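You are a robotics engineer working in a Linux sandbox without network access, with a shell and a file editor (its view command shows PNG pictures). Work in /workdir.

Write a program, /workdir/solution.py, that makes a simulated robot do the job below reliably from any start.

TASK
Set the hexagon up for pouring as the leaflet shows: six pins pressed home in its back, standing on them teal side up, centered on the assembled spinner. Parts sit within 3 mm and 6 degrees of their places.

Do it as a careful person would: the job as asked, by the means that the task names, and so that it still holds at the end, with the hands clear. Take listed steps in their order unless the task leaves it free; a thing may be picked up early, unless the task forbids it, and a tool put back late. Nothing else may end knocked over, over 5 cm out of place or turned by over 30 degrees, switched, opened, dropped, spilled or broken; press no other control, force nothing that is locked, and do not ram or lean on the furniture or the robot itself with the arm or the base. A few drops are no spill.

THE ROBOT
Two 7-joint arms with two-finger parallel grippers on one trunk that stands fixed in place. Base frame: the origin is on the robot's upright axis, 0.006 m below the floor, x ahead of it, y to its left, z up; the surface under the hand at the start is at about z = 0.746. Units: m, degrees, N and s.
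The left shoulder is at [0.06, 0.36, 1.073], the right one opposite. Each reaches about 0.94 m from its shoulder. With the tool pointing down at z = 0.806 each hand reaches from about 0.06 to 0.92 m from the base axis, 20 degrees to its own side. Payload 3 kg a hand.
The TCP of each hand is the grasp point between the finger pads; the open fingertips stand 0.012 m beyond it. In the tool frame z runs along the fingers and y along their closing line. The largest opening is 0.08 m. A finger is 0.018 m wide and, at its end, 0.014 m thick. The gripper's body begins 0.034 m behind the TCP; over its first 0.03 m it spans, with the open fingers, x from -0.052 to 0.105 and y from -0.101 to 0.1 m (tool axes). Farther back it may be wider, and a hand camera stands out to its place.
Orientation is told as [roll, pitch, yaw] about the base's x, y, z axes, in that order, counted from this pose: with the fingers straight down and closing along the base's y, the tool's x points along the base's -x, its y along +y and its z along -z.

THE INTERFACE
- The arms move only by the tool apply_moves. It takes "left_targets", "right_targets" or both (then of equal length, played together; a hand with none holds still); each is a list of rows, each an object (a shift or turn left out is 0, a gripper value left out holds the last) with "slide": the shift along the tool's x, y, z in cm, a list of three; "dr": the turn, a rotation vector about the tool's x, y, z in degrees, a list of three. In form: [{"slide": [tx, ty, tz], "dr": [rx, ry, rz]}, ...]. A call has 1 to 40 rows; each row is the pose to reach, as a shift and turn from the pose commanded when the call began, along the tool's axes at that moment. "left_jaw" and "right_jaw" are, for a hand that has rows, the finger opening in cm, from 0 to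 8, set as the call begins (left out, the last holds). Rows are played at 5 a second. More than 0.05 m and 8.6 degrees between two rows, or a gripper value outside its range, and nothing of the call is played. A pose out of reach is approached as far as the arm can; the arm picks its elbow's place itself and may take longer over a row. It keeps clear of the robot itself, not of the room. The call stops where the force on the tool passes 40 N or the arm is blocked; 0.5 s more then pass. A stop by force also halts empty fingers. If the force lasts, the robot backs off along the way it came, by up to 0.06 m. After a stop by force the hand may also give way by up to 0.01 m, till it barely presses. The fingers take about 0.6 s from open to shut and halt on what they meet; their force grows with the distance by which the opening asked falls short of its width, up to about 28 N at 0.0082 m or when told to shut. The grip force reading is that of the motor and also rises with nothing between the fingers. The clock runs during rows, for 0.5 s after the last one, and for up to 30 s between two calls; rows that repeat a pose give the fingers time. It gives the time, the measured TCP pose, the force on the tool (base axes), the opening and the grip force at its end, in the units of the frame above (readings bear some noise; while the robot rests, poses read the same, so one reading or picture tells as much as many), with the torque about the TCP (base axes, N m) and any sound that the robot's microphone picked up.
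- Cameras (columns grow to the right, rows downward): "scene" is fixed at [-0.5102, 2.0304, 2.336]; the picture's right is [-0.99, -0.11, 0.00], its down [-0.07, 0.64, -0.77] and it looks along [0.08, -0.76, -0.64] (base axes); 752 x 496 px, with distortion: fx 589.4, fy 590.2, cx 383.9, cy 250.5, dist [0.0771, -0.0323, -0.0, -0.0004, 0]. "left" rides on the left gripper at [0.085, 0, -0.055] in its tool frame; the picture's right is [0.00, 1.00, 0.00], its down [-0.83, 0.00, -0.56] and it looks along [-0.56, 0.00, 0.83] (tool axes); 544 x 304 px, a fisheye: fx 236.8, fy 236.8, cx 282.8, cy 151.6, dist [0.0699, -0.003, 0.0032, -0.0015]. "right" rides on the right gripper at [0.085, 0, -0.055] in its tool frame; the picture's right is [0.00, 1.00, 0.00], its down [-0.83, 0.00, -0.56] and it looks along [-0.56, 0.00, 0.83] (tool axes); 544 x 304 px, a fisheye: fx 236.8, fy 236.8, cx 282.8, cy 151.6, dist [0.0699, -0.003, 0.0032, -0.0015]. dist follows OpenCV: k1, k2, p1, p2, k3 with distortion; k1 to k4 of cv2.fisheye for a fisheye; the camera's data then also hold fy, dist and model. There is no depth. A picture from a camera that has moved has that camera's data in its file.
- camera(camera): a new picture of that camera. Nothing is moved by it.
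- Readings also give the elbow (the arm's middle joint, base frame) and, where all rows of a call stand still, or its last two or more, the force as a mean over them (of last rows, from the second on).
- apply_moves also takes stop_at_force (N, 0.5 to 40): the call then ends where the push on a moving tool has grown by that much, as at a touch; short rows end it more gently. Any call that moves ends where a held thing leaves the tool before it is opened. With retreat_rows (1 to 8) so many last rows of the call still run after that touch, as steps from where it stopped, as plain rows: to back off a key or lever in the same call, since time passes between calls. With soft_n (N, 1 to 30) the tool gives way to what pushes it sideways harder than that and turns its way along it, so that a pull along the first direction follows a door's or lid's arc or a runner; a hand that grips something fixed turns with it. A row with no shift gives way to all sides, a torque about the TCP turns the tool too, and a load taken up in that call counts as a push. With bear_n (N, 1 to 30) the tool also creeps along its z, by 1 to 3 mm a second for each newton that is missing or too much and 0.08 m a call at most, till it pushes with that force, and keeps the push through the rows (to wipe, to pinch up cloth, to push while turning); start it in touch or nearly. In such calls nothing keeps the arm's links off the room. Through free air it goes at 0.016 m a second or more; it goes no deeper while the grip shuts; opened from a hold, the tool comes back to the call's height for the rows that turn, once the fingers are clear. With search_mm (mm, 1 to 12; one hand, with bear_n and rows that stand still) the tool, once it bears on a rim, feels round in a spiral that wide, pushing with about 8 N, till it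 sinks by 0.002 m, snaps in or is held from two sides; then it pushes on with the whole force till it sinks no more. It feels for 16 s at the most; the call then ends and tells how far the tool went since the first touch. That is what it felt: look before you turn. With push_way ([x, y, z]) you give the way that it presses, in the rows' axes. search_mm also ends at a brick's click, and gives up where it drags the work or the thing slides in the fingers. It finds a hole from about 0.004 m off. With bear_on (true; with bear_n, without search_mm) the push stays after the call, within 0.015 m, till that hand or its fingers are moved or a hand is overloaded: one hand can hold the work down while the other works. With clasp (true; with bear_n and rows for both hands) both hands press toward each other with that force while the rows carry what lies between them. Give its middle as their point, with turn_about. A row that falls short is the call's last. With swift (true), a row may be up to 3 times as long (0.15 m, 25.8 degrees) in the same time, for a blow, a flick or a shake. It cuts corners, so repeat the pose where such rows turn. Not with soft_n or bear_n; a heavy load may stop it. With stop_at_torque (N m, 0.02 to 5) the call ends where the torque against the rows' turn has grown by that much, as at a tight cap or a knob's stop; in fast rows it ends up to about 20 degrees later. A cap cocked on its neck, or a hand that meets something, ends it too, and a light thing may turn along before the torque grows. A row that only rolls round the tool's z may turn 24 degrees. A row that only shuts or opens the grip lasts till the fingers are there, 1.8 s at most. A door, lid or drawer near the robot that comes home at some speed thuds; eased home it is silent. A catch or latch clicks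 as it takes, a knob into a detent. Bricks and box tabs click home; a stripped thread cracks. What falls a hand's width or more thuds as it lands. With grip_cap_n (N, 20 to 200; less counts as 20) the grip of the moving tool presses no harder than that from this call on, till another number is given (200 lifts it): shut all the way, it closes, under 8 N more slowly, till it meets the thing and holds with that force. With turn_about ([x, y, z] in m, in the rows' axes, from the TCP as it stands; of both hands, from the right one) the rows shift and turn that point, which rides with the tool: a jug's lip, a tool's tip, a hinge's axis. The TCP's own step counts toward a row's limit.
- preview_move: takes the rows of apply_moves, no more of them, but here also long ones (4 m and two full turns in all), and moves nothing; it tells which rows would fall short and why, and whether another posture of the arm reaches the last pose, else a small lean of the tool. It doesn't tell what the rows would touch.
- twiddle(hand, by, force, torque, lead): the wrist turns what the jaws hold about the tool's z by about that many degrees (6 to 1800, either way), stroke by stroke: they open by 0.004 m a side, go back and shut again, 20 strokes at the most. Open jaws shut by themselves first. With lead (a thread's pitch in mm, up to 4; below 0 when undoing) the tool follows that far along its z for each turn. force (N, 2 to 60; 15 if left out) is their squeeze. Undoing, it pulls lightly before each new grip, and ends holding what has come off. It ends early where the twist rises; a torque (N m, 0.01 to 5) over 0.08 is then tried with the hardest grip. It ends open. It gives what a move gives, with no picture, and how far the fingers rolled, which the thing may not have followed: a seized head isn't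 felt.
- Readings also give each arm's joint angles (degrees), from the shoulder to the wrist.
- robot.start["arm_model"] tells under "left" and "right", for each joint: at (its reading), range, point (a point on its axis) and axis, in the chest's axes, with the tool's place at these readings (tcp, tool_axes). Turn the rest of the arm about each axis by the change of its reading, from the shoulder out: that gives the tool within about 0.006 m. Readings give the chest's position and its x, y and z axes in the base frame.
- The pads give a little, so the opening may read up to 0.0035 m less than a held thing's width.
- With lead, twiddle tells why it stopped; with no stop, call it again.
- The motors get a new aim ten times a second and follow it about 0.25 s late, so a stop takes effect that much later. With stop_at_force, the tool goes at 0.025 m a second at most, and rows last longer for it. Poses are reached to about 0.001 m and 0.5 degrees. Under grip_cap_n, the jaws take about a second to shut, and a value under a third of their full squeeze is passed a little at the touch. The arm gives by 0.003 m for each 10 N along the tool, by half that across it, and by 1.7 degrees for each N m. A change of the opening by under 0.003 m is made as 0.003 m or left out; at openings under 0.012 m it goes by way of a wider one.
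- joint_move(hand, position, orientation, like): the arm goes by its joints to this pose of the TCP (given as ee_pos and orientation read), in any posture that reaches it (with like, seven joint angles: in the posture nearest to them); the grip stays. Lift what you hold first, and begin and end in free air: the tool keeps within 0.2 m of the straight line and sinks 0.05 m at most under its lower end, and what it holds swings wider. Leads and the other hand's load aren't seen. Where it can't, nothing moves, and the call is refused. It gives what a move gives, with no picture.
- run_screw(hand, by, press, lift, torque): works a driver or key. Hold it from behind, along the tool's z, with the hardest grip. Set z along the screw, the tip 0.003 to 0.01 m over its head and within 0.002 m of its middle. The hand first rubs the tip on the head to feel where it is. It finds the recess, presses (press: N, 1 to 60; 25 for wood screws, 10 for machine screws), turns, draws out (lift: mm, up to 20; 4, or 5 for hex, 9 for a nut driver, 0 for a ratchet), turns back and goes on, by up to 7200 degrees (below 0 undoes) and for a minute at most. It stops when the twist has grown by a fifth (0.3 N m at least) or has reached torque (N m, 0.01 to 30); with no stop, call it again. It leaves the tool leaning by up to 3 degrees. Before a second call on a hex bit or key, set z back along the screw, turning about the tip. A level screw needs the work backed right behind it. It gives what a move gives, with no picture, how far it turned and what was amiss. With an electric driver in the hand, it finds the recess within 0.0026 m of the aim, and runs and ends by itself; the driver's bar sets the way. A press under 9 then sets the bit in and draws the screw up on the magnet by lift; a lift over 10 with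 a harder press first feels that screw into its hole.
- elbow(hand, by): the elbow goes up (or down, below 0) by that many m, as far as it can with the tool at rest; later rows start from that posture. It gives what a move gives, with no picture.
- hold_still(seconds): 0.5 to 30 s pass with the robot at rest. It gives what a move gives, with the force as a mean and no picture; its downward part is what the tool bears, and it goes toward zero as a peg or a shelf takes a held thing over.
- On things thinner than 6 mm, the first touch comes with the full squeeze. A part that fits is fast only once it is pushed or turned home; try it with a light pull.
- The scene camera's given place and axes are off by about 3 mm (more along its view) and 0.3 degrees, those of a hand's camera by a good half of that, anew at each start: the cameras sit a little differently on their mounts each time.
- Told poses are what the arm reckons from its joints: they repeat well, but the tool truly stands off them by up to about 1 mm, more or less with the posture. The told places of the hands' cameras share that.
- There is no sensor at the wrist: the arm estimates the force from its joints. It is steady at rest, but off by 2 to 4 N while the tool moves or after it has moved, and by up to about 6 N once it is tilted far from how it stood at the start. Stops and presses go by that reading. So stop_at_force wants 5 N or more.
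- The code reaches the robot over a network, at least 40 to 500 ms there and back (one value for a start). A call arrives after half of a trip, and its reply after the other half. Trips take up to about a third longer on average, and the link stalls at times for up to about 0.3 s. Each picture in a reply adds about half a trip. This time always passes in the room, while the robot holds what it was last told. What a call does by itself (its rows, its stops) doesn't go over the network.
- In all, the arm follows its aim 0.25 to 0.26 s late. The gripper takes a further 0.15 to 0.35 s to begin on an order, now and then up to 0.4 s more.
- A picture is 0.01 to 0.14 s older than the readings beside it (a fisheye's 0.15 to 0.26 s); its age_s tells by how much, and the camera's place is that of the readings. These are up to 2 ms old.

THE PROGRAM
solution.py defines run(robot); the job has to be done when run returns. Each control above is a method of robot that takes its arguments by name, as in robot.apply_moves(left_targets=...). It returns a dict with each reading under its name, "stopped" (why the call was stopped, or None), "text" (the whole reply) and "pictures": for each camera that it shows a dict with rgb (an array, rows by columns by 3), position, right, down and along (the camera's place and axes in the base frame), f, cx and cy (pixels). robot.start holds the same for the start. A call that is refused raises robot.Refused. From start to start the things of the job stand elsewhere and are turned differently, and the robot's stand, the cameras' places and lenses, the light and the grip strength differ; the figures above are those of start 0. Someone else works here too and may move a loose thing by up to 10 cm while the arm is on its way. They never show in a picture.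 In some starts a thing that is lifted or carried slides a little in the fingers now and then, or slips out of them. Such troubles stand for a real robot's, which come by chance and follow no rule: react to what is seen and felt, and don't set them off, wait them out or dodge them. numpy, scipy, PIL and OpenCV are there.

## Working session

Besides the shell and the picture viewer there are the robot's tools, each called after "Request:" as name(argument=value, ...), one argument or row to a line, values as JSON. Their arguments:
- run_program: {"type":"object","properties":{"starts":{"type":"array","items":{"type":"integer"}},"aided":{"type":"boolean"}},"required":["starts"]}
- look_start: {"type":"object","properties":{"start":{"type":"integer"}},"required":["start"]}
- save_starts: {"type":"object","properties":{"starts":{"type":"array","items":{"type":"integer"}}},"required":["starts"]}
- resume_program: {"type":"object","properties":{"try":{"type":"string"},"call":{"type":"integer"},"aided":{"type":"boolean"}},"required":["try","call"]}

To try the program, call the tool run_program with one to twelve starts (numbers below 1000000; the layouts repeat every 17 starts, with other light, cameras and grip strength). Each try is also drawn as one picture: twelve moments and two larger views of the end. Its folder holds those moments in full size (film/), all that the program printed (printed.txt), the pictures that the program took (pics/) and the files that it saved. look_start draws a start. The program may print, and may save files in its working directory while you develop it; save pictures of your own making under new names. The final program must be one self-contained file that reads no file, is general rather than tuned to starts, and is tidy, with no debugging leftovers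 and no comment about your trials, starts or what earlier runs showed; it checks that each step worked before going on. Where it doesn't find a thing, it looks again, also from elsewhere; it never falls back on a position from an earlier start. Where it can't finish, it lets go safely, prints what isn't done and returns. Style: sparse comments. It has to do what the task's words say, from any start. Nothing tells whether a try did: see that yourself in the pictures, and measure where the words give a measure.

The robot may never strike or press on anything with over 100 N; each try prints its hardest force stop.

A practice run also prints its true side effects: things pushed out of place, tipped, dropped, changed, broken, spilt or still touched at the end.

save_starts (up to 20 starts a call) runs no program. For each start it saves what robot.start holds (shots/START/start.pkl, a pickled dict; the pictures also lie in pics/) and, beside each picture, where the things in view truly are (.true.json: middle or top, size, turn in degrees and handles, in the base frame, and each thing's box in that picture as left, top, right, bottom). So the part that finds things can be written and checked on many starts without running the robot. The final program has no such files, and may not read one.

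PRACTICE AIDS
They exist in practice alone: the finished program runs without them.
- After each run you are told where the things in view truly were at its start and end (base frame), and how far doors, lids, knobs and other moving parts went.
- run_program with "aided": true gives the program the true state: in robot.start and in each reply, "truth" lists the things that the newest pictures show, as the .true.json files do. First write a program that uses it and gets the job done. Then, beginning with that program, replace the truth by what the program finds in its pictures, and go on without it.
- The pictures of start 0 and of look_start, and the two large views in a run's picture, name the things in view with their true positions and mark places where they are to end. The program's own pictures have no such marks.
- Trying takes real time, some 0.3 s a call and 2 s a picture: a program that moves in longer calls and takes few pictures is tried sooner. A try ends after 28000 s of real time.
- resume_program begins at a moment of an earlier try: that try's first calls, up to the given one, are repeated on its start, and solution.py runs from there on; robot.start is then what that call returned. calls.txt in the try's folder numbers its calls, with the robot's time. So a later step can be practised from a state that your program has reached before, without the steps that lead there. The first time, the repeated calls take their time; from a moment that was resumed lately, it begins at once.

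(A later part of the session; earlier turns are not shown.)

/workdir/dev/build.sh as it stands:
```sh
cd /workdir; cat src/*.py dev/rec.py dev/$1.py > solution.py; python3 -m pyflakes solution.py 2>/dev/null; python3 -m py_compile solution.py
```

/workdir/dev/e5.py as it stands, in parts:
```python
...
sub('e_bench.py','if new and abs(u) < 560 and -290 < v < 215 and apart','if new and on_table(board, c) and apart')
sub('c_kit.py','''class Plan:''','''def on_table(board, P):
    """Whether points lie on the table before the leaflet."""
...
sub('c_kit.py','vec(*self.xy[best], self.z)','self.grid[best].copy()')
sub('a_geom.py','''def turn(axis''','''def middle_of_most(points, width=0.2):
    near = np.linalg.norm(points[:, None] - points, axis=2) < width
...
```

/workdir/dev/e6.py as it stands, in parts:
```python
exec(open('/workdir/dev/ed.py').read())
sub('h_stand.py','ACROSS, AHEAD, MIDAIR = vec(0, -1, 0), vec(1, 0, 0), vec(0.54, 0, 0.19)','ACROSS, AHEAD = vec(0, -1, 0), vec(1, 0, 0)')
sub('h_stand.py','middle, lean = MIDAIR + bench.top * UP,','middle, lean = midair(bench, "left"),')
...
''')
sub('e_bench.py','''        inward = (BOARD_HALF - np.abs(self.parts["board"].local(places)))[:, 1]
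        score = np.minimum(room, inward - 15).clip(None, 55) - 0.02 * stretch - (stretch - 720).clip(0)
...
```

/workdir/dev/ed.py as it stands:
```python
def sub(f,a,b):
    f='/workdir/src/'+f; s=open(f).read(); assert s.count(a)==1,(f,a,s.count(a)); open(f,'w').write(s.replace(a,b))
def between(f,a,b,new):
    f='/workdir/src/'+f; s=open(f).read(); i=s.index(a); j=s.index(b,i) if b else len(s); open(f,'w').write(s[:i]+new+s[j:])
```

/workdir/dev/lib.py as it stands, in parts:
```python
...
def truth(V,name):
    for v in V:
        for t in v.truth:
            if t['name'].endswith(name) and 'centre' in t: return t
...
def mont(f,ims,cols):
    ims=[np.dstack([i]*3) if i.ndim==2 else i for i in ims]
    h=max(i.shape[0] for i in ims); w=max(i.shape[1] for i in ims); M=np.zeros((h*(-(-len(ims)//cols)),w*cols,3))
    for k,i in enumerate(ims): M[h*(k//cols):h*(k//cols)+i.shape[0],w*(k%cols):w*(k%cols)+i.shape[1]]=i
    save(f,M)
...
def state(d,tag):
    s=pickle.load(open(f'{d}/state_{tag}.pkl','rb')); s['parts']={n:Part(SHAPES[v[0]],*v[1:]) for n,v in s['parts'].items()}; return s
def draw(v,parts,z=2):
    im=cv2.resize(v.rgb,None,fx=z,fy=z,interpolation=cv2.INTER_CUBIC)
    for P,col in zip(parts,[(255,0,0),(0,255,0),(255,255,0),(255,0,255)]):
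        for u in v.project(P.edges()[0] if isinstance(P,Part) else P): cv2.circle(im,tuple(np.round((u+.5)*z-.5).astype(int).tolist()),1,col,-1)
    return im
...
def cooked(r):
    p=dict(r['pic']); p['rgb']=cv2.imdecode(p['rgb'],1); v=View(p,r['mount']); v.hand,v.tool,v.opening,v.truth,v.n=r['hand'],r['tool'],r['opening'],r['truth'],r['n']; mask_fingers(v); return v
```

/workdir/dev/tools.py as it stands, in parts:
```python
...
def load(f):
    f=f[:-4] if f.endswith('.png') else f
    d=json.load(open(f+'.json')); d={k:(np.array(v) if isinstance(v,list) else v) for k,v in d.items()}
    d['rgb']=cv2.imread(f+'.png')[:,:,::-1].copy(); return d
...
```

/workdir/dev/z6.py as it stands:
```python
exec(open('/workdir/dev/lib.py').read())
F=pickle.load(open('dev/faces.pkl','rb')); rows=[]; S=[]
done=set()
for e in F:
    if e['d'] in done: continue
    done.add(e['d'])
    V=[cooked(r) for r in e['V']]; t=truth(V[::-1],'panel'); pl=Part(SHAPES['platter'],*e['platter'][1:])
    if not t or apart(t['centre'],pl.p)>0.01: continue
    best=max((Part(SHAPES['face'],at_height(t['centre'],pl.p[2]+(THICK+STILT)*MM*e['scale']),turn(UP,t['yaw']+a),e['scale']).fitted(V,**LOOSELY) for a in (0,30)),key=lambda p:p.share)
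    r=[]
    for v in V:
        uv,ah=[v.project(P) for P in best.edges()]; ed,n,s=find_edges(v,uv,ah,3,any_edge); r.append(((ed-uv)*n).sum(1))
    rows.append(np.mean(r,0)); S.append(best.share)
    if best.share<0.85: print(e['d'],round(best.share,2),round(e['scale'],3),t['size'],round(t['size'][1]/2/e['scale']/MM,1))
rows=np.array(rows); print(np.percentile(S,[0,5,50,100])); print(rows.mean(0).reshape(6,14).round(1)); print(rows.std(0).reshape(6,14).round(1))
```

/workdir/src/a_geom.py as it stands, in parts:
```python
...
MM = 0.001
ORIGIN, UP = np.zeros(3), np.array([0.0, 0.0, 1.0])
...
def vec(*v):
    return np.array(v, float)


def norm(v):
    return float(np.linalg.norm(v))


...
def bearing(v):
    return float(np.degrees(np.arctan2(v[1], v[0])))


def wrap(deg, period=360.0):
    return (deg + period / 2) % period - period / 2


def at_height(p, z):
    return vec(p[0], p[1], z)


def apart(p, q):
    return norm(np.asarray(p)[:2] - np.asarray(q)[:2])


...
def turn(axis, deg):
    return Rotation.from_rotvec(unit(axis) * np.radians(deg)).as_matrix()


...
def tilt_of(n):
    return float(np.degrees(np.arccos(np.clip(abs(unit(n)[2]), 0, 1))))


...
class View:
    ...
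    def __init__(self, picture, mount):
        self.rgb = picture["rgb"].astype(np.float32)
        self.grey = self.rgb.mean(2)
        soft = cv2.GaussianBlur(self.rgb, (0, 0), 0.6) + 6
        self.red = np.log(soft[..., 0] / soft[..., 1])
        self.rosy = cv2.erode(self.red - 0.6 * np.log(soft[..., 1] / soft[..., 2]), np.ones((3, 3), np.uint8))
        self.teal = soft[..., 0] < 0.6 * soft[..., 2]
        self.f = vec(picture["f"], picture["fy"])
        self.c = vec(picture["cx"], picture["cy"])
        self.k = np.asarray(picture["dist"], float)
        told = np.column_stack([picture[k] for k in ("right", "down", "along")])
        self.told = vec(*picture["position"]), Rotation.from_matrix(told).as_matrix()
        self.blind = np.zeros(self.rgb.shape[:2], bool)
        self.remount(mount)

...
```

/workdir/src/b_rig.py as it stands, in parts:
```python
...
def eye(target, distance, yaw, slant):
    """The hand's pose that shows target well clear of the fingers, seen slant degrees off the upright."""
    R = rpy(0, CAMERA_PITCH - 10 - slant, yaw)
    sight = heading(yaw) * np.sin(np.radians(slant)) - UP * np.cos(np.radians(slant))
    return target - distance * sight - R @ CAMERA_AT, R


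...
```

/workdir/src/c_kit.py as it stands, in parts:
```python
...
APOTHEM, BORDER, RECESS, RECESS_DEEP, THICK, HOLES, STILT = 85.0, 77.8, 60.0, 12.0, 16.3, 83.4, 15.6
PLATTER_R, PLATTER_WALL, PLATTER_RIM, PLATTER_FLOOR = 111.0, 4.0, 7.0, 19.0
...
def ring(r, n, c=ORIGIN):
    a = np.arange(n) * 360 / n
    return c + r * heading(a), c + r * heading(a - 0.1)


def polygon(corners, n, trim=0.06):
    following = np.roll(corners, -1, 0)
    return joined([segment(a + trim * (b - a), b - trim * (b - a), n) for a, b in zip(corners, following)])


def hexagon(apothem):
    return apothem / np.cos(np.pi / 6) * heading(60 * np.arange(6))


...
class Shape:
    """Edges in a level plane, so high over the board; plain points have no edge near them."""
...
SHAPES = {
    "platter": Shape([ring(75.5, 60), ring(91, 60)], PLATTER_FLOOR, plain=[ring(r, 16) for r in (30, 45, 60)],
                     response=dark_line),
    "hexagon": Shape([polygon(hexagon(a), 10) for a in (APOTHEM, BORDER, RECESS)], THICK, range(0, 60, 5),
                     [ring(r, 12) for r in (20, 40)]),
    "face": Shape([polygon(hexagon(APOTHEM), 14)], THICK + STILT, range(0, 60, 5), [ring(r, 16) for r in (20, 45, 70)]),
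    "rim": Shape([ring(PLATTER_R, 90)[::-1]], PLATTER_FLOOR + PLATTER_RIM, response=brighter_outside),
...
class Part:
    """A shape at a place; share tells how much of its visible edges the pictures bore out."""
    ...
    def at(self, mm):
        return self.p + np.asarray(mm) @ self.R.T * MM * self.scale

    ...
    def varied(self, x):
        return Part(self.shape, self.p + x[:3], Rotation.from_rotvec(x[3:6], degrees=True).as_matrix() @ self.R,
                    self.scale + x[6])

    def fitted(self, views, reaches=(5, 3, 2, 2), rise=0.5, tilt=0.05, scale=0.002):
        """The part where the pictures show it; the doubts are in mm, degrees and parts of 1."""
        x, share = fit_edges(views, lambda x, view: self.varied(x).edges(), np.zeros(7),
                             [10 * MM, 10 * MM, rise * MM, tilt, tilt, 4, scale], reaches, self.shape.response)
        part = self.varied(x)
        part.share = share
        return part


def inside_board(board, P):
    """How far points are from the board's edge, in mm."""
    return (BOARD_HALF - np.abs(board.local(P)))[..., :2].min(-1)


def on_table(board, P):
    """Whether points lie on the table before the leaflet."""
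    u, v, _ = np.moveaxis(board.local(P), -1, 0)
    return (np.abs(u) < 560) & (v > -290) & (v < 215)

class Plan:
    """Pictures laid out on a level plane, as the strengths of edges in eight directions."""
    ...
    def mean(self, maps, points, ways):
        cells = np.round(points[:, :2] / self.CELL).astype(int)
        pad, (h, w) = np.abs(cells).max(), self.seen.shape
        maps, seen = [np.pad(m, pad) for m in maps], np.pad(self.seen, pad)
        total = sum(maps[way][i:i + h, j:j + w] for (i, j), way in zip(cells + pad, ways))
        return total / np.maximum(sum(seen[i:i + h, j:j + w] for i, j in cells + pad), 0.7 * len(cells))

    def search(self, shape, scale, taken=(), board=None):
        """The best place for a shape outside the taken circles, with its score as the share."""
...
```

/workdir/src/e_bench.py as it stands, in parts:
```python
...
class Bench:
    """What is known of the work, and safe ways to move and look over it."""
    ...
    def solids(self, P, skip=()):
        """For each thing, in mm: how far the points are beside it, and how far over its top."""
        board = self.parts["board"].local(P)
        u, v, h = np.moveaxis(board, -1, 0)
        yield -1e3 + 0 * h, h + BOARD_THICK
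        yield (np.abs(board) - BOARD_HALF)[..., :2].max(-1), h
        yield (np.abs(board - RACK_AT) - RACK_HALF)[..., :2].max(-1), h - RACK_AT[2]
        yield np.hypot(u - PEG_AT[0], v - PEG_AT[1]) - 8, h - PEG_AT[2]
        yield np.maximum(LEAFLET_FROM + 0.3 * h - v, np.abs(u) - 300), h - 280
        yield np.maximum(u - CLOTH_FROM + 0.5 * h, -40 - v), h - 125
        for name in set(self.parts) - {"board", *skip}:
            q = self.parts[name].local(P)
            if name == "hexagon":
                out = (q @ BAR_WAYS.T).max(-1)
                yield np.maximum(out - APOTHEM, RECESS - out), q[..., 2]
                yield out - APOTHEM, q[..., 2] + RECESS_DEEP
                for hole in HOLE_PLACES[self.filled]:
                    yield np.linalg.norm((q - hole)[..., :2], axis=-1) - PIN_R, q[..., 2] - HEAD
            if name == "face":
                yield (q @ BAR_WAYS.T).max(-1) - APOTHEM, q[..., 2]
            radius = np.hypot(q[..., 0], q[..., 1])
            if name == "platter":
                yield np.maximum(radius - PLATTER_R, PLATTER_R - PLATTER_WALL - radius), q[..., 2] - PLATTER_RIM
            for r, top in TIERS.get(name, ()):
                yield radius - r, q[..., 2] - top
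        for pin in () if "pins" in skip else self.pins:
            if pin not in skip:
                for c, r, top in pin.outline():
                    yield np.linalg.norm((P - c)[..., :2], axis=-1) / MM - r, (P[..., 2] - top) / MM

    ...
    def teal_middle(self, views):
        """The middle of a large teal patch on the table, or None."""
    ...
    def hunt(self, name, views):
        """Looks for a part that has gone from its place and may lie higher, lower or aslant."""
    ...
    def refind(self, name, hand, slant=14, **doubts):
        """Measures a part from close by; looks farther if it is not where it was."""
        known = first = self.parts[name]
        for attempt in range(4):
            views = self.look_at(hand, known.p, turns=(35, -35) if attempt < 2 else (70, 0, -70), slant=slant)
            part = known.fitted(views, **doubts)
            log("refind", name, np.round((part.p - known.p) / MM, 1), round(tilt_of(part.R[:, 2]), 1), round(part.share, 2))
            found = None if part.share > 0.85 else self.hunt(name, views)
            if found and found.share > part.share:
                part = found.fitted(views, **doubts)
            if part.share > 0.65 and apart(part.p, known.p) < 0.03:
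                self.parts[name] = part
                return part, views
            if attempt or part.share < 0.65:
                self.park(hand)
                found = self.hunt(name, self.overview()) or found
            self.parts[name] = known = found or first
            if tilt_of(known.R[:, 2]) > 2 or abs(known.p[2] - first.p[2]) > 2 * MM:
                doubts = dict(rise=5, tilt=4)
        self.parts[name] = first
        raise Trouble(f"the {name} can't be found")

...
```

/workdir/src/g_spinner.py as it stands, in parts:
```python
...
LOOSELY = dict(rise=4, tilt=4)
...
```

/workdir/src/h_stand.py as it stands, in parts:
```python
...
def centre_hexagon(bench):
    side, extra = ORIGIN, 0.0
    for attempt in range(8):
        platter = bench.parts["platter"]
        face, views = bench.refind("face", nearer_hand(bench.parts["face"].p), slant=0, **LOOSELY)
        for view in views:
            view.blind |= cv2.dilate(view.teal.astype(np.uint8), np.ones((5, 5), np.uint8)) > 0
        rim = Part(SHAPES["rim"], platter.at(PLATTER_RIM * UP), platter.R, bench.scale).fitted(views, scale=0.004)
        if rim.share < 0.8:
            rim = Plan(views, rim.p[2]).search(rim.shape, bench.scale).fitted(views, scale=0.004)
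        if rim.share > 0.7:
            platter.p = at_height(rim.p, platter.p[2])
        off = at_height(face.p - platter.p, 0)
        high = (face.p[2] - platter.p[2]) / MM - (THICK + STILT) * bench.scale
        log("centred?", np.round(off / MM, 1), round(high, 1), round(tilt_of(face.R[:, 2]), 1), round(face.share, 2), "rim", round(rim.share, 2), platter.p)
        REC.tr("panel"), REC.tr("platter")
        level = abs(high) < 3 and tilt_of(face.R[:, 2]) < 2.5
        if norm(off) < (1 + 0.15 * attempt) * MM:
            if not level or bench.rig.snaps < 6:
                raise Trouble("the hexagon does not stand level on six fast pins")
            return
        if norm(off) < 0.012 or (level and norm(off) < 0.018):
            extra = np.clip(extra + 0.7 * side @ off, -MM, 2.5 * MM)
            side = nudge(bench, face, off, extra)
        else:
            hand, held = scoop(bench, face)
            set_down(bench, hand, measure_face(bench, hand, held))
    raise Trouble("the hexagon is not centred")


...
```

```bash
cd /workdir && python3 - <<'EOF'
exec(open('dev/ed.py').read())
sub('c_kit.py','''    "face": Shape([polygon(hexagon(APOTHEM), 14)], THICK + STILT, range(0, 60, 5), [ring(r, 16) for r in (20, 45, 70)]),''',
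'''    "face": Shape([polygon(hexagon(APOTHEM), 14, 0.16)], THICK + STILT, range(0, 60, 5),
                  [ring(r, 16) for r in (20, 45, 70)]),''')
sub('e_bench.py','''        if name == "face":
            c = self.teal_middle(views)
            return [] if c is None else [Part(known.shape, c, turn(UP, a), self.scale) for a in (0, 15, 30, 45)]
''','''        if name == "face":
            c = self.teal_middle(views)
            if c is None:
                return []
            found = [Plan(views, self.top + h).search(known.shape, self.scale) for h in (0.03, 0.057, 0.084)]
            near = sorted((part for part in found if apart(part.p, c) < 0.07), key=lambda part: -part.share)
            return near[:1] + [Part(known.shape, c, turn(UP, a), self.scale) for a in (0, 15, 30, 45)]
''')
EOF
python3 dev/z6.py | head -5; cat > dev/z7.py <<'EOF'
exec(open('/workdir/dev/lib.py').read())
def log(*a): pass
F=pickle.load(open('dev/faces.pkl','rb')); done=set(); bad=0
for e in F:
    if e['d'] in done: continue
    V=[cooked(r) for r in e['V']]; t=truth(V[::-1],'panel')
    if not t: continue
    done.add(e['d'])
    class Rb: start=pickle.load(open(e['d']+'/rec.pkl','rb'))[2]; Refused=KeyError
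    b=Bench(Rb); s=state(e['d'],'mount_platter'); s.pop('mount'); s['pins']=[]; b.__dict__.update(s); del b.parts['hexagon']
    b.parts['face']=Part(SHAPES['face'],vec(*t['centre']),np.eye(3),b.scale)
    t0=time.time(); f=b.hunt('face',V); c=b.teal_middle(V)
    if not f or apart(f.p,t['centre'])>0.003 or f.share<0.85: bad+=1; print(e['d'],f and (f.p,f.share),c,t['centre'],t['tilt'],time.time()-t0)
print(len(done),bad)
EOF
python3 dev/z7.py
```

```text
runs/046_start61 0.68 0.961 [0.188, 0.163, 0.016] 84.8
runs/047_start410 0.83 1.003 [0.196, 0.17, 0.016] 84.7
[0.685 0.957 0.994 1.   ]
[[-0.3 -0.   0.   0.1  0.   0.1  0.1  0.1  0.1  0.1  0.   0.  -0.  -0.3]
 [-0.4 -0.  -0.   0.   0.   0.   0.   0.1  0.   0.   0.   0.  -0.1 -0.3]
runs/043_start346 None None [0.676, -0.022, 0.823] 180 0.003948211669921875
runs/046_start61 (array([0.691, 0.168, 0.839]), 0.6369047619047619) [0.707 0.161 0.803] [0.691, 0.168, 0.83] 180 1.6958346366882324
runs/047_start400 (array([0.737, 0.119, 0.836]), 0.8392857142857143) [0.755 0.114 0.801] [0.737, 0.119, 0.827] 180 1.6854515075683594
77 3
```

```bash
cd /workdir && cat > dev/z2.py <<'EOF'
exec(open('/workdir/dev/lib.py').read())
F=pickle.load(open('dev/faces.pkl','rb'))
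ims=[]; done=set()
for e in F:
    if e['d'][5:] not in sys.argv[1:] or e['d'] in done: continue
    done.add(e['d'])
    V=[cooked(r) for r in e['V']]; t=truth(V[::-1],'panel'); pl=Part(SHAPES['platter'],*e['platter'][1:])
    best=max((Part(SHAPES['face'],at_height(t['centre'],pl.p[2]+(THICK+STILT)*MM*e['scale']),turn(UP,t['yaw']+a),e['scale']).fitted(V,**LOOSELY) for a in (0,30)),key=lambda p:p.share)
    print(best.p,best.share,tilt_of(best.R[:,2]),e['line'])
    ims+=[draw(v,[best],1)[:250,100:450] for v in V]+[V[0].teal[:250,100:450]*255.,V[1].teal[:250,100:450]*255.]
mont('m.png',ims,4)
EOF
python3 dev/z2.py 043_start346 046_start61 047_start400 047_start410
```

```text
[ 0.675 -0.023  0.829] 1.0 0.15891542625086502 [433 838s] centred? [ 1.  -2.2  0. ] 0.3 0.2 0.93 rim 0.99 [ 0.6744 -0.021   0.7964]

[0.69  0.169 0.838] 0.6845238095238095 2.287075288342595 [527 990s] centred? [ 2.7 -2.9  0. ] 2.1 0.8 0.67 rim 0.83 [0.6882 0.1706 0.8052]

[0.737 0.119 0.834] 0.9583333333333334 0.13810368961884859 [491 971s] centred? [ 2.1 -4.7  0. ] 1.0 0.2 0.93 rim 1.0 [0.7353 0.1242 0.8028]

[0.684 0.047 0.84 ] 0.8333333333333334 0.4467705263346454 [424 894s] centred? [-1.  -2.9  0. ] 0.5 0.6 0.81 rim 0.98 [0.6857 0.0496 0.8078]
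```

View /workdir/m.png

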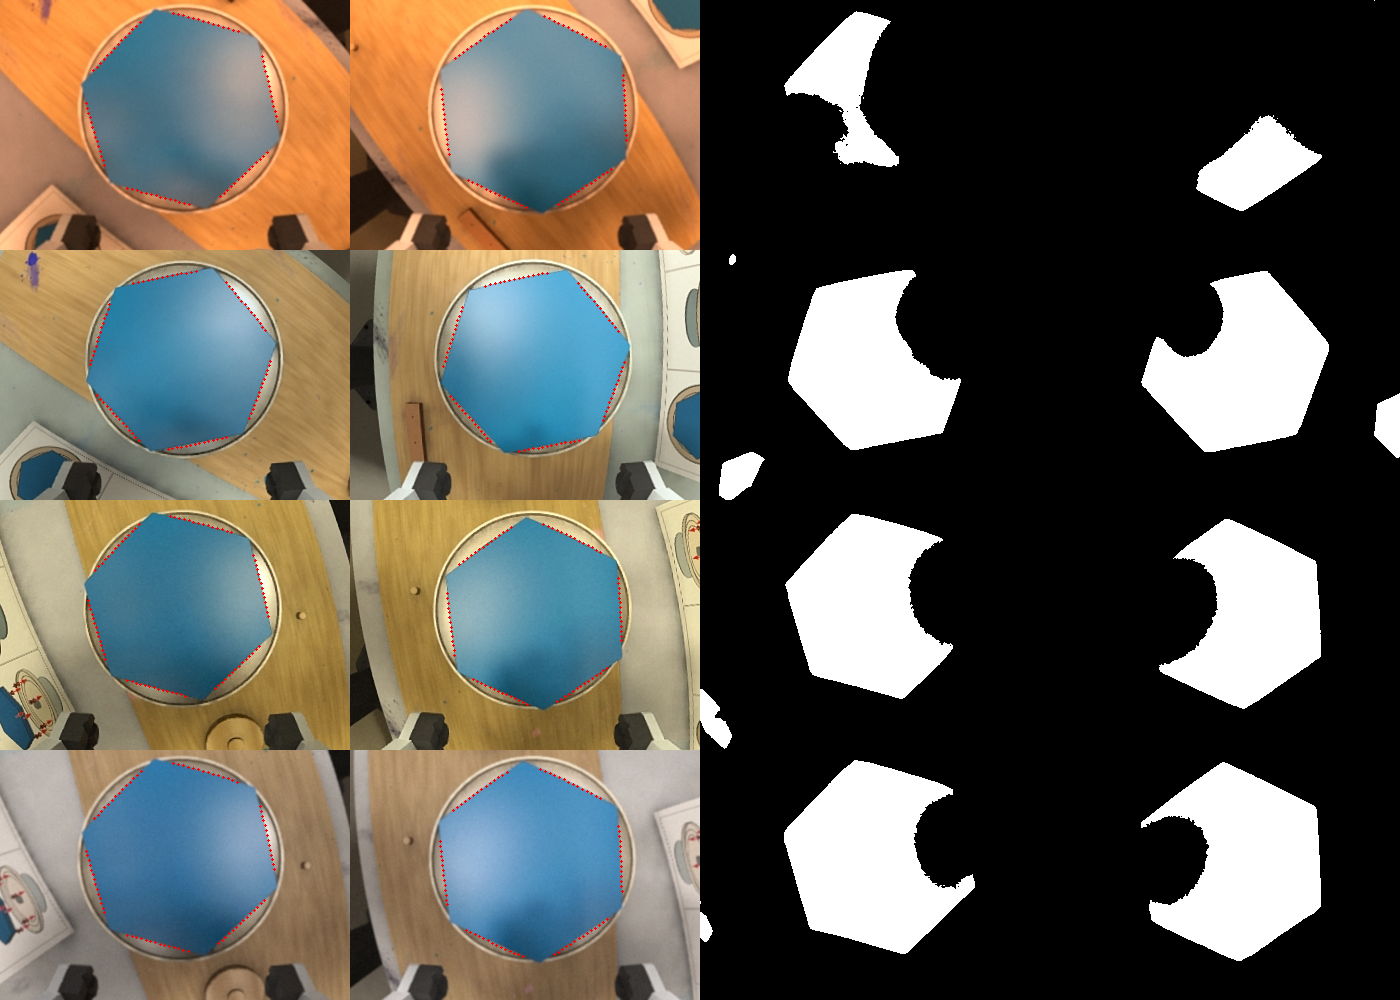

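```bash
cd /workdir && python3 - <<'EOF'
exec(open('dev/ed.py').read())
sub('a_geom.py','''        self.teal = soft[..., 0] < 0.6 * soft[..., 2]
''','''        blue = np.log(soft[..., 2] / soft[..., 0])
        self.teal = blue > 0.55 + np.clip(np.percentile(blue, 70), -0.4, 0.1)
''')
EOF
python3 dev/z7.py; cat > dev/z8.py <<'EOF'
exec(open('/workdir/dev/lib.py').read())
F=pickle.load(open('dev/faces.pkl','rb')); done=set(); D=[]
for e in F:
    if e['d'] in done: continue
    done.add(e['d'])
    V=[cooked(r) for r in e['V']]; t=truth(V[::-1],'panel'); pl=Part(SHAPES['platter'],*e['platter'][1:])
    if not t or apart(t['centre'],pl.p)>0.01: continue
    g=max((Part(SHAPES['face'],at_height(t['centre'],pl.p[2]+(THICK+STILT)*MM*e['scale']),turn(UP,t['yaw']+a),e['scale']).fitted(V,rise=1) for a in (0,30)),key=lambda p:p.share)
    a,b=[g.fitted([v],rise=4) for v in V]; d=(a.p-b.p)/MM; D.append(norm(d[:2]))
    if norm(d[:2])>1.1: print(e['d'],V[0].hand,d.round(1),a.share,b.share,round(wrap(bearing(a.R[:,0])-bearing(b.R[:,0])),2),(a.p-t['centre'])[:2]/MM,(b.p-t['centre'])[:2]/MM,e['V'][0]['mount']*1000)
print(np.percentile(D,[50,90,100]))
EOF
python3 dev/z8.py; grep "refind\|last look" runs/046_start61/log.txt | cut -c1-80 | head -30
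```

```text
runs/046_start61 (array([0.691, 0.168, 0.839]), 0.6369047619047619) [0.706 0.161 0.803] [0.691, 0.168, 0.83] 180 1.6982512474060059
runs/047_start400 (array([0.737, 0.119, 0.836]), 0.8392857142857143) [0.746 0.116 0.801] [0.737, 0.119, 0.827] 180 1.6444945335388184
77 2
runs/043_start205 left [-0.4 -1.1  0.1] 1.0 1.0 -0.01 [-0.362  0.452] [-0.01   1.551] [ 0.012  0.26   0.419 -2.624  0.191  0.535]
runs/043_start359 left [-0.8 -0.8  0.1] 1.0 1.0 -0.06 [-0.064 -0.469] [0.688 0.341] [ 0.927 -1.031 -0.452 -1.629  2.9    1.696]
runs/046_start61 left [-1.4 -1.6  0.6] 1.0 0.9880952380952381 -0.15 [-0.974 -0.63 ] [0.402 0.94 ] [-1.207  0.176 -2.343 -2.543  1.466  1.028]
runs/047_start410 left [ 0.  -1.5  0.3] 1.0 1.0 -0.1 [-0.517 -1.849] [-0.55 -0.33] [-0.359 -0.634 -0.376 -3.105  3.357  1.324]
runs/049_start414 left [-1.  -0.8  0.2] 1.0 0.9880952380952381 0.01 [-1.379 -0.058] [-0.371  0.716] [-1.429  0.642  2.109 -2.61  -4.688 -1.2  ]
runs/049_start419 left [-0.6 -1.   0.4] 1.0 1.0 0.08 [-0.842 -1.379] [-0.269 -0.386] [ 1.977  1.48   1.797 -4.637  0.877  1.172]
runs/051_start1009 left [-0.4 -1.4 -0.1] 1.0 1.0 -0.11 [ 0.116 -0.461] [0.54  0.908] [-0.66   2.064  3.53  -4.39   1.55   1.448]
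[0.6   1.055 2.088]
[40 88s] refind hexagon [ 0.1  0.4 -0.6] 0.0 1.0
[87 170s] last look hexagon [0.5 0.8 0.1] 0.98
[99 198s] refind hexagon [ 1.  -2.9 -0.3] 0.0 0.97
[308 572s] refind hexagon [ 0.6  0.6 -0.7] 0.0 0.97
[329 614s] refind hexagon [ 0.2  0.  -0.1] 0.0 0.97
[395 736s] refind hexagon [ 0.6  0.5 -0.4] 0.0 0.95
[401 749s] refind disc [ 0.7  0.4 -0.2] 0.0 1.0
[405 760s] refind foot [-0.3  1.2  0.3] 0.0 0.98
[407 762s] last look disc [ 0.5 -0.2  0.8] 0.97
[429 795s] refind disc [-0.4 -0.2 -2.5] 0.7 1.0
[433 804s] refind platter [-0.2 -0.8  0.5] 0.2 1.0
[437 814s] refind disc [-0.2  0.1  0.2] 0.7 1.0
[439 818s] last look platter [1.5 0.2 0.4] 1.0
[453 841s] refind platter [ 3.4 -2.5  4.2] 5.8 1.0
[457 851s] refind disc [-0.1  0.1  0.1] 0.7 1.0
[459 854s] last look platter [ 2.4  0.7 -0.2] 0.86
[480 887s] refind platter [ 1.2  0.8 -1.7] 0.1 1.0
[485 899s] refind hexagon [-0.  -0.1 -0.2] 0.0 0.96
[487 901s] last look hexagon [-0.2  0.9  0.7] 0.96
[527 990s] refind face [ 1.9 -3.2  2.1] 0.8 0.67
[537 1011s] refind face [ 0.9  0.1 -1.1] 0.4 0.9
[546 1030s] refind face [-0.2 -0.3 -0.2] 0.3 0.96
```

```bash
cd /workdir && python3 - <<'EOF'
exec(open('dev/ed.py').read())
sub('c_kit.py','''        part = self.varied(x)
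        part.share = share
        return part


def inside_board''','''        part = self.varied(x)
        part.share = share
        return part

    def measured(self, views, **doubts):
        """Like fitted, allowing for the arm's own small errors from one picture to the next."""
        part = self.fitted(views, **doubts)
        singles = [part.fitted([view], (3, 2, 2)) for view in views]
        if part.share < 0.9 and all(one.share > 0.8 and apart(one.p, part.p) < 3 * MM for one in singles):
            part.p, part.share = np.mean([one.p for one in singles], 0), np.mean([one.share for one in singles])
        return part


def inside_board''')
sub('e_bench.py','part = known.fitted(views, **doubts)','part = known.measured(views, **doubts)')
sub('e_bench.py','part = found.fitted(views, **doubts)','part = found.measured(views, **doubts)')
sub('h_stand.py','platter.R, bench.scale).fitted(views, scale=0.004)','platter.R, bench.scale).measured(views, scale=0.004)')
sub('h_stand.py','search(rim.shape, bench.scale).fitted(views, scale=0.004)','search(rim.shape, bench.scale).measured(views, scale=0.004)')
EOF
cat > dev/z9.py <<'EOF'
exec(open('/workdir/dev/lib.py').read())
F=pickle.load(open('dev/faces.pkl','rb')); E=[]
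for e in F:
    V=[cooked(r) for r in e['V']]; t=truth(V[::-1],'panel'); q=truth(V[::-1],'platter'); pl=Part(SHAPES['platter'],*e['platter'][1:])
    if not t or apart(t['centre'],pl.p)>0.01: continue
    face=max((Part(SHAPES['face'],at_height(t['centre'],pl.p[2]+(THICK+STILT)*MM*e['scale']),turn(UP,t['yaw']+a),e['scale']).measured(V,**LOOSELY) for a in (0,30)),key=lambda p:p.share)
    for view in V: view.blind |= cv2.dilate(view.teal.astype(np.uint8), np.ones((5, 5), np.uint8)) > 0
    rim=Part(SHAPES["rim"], pl.at(PLATTER_RIM * UP), pl.R, e['scale']).measured(V, scale=0.004)
    err=((face.p-rim.p)-(vec(*t['centre'])-q['centre']))[:2]/MM
    E.append([*err,face.share,rim.share,tilt_of(face.R[:,2]),(face.p[2]-pl.p[2])/MM-(THICK+STILT)*e['scale']])
E=np.array(E); print(E.std(0)); print(np.percentile(E,[0,5,50,95,100],axis=0))
EOF
python3 dev/z9.py; sh dev/build.sh full
```

```text
[0.452 0.584 0.012 0.047 0.269 0.48 ]
[[-1.073 -0.954  0.929  0.562  0.074 -0.869]
 [-0.847 -0.679  0.964  0.976  0.11  -0.566]
 [-0.054 -0.079  1.     0.994  0.322  0.352]
 [ 0.643  0.694  1.     1.     0.728  0.987]
 [ 1.394  3.286  1.     1.     2.287  1.567]]
```

```bash
cd /workdir && python3 - <<'EOF'
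exec(open('dev/ed.py').read())
sub('h_stand.py','level = abs(high) < 3 and tilt_of(face.R[:, 2]) < 2.5','level = abs(high) < 3 and tilt_of(face.R[:, 2]) < 3')
EOF
sh dev/build.sh full; df -h /workdir | tail -1
```

```text
/dev/vda        252G  8.3G   73G  11% /
```

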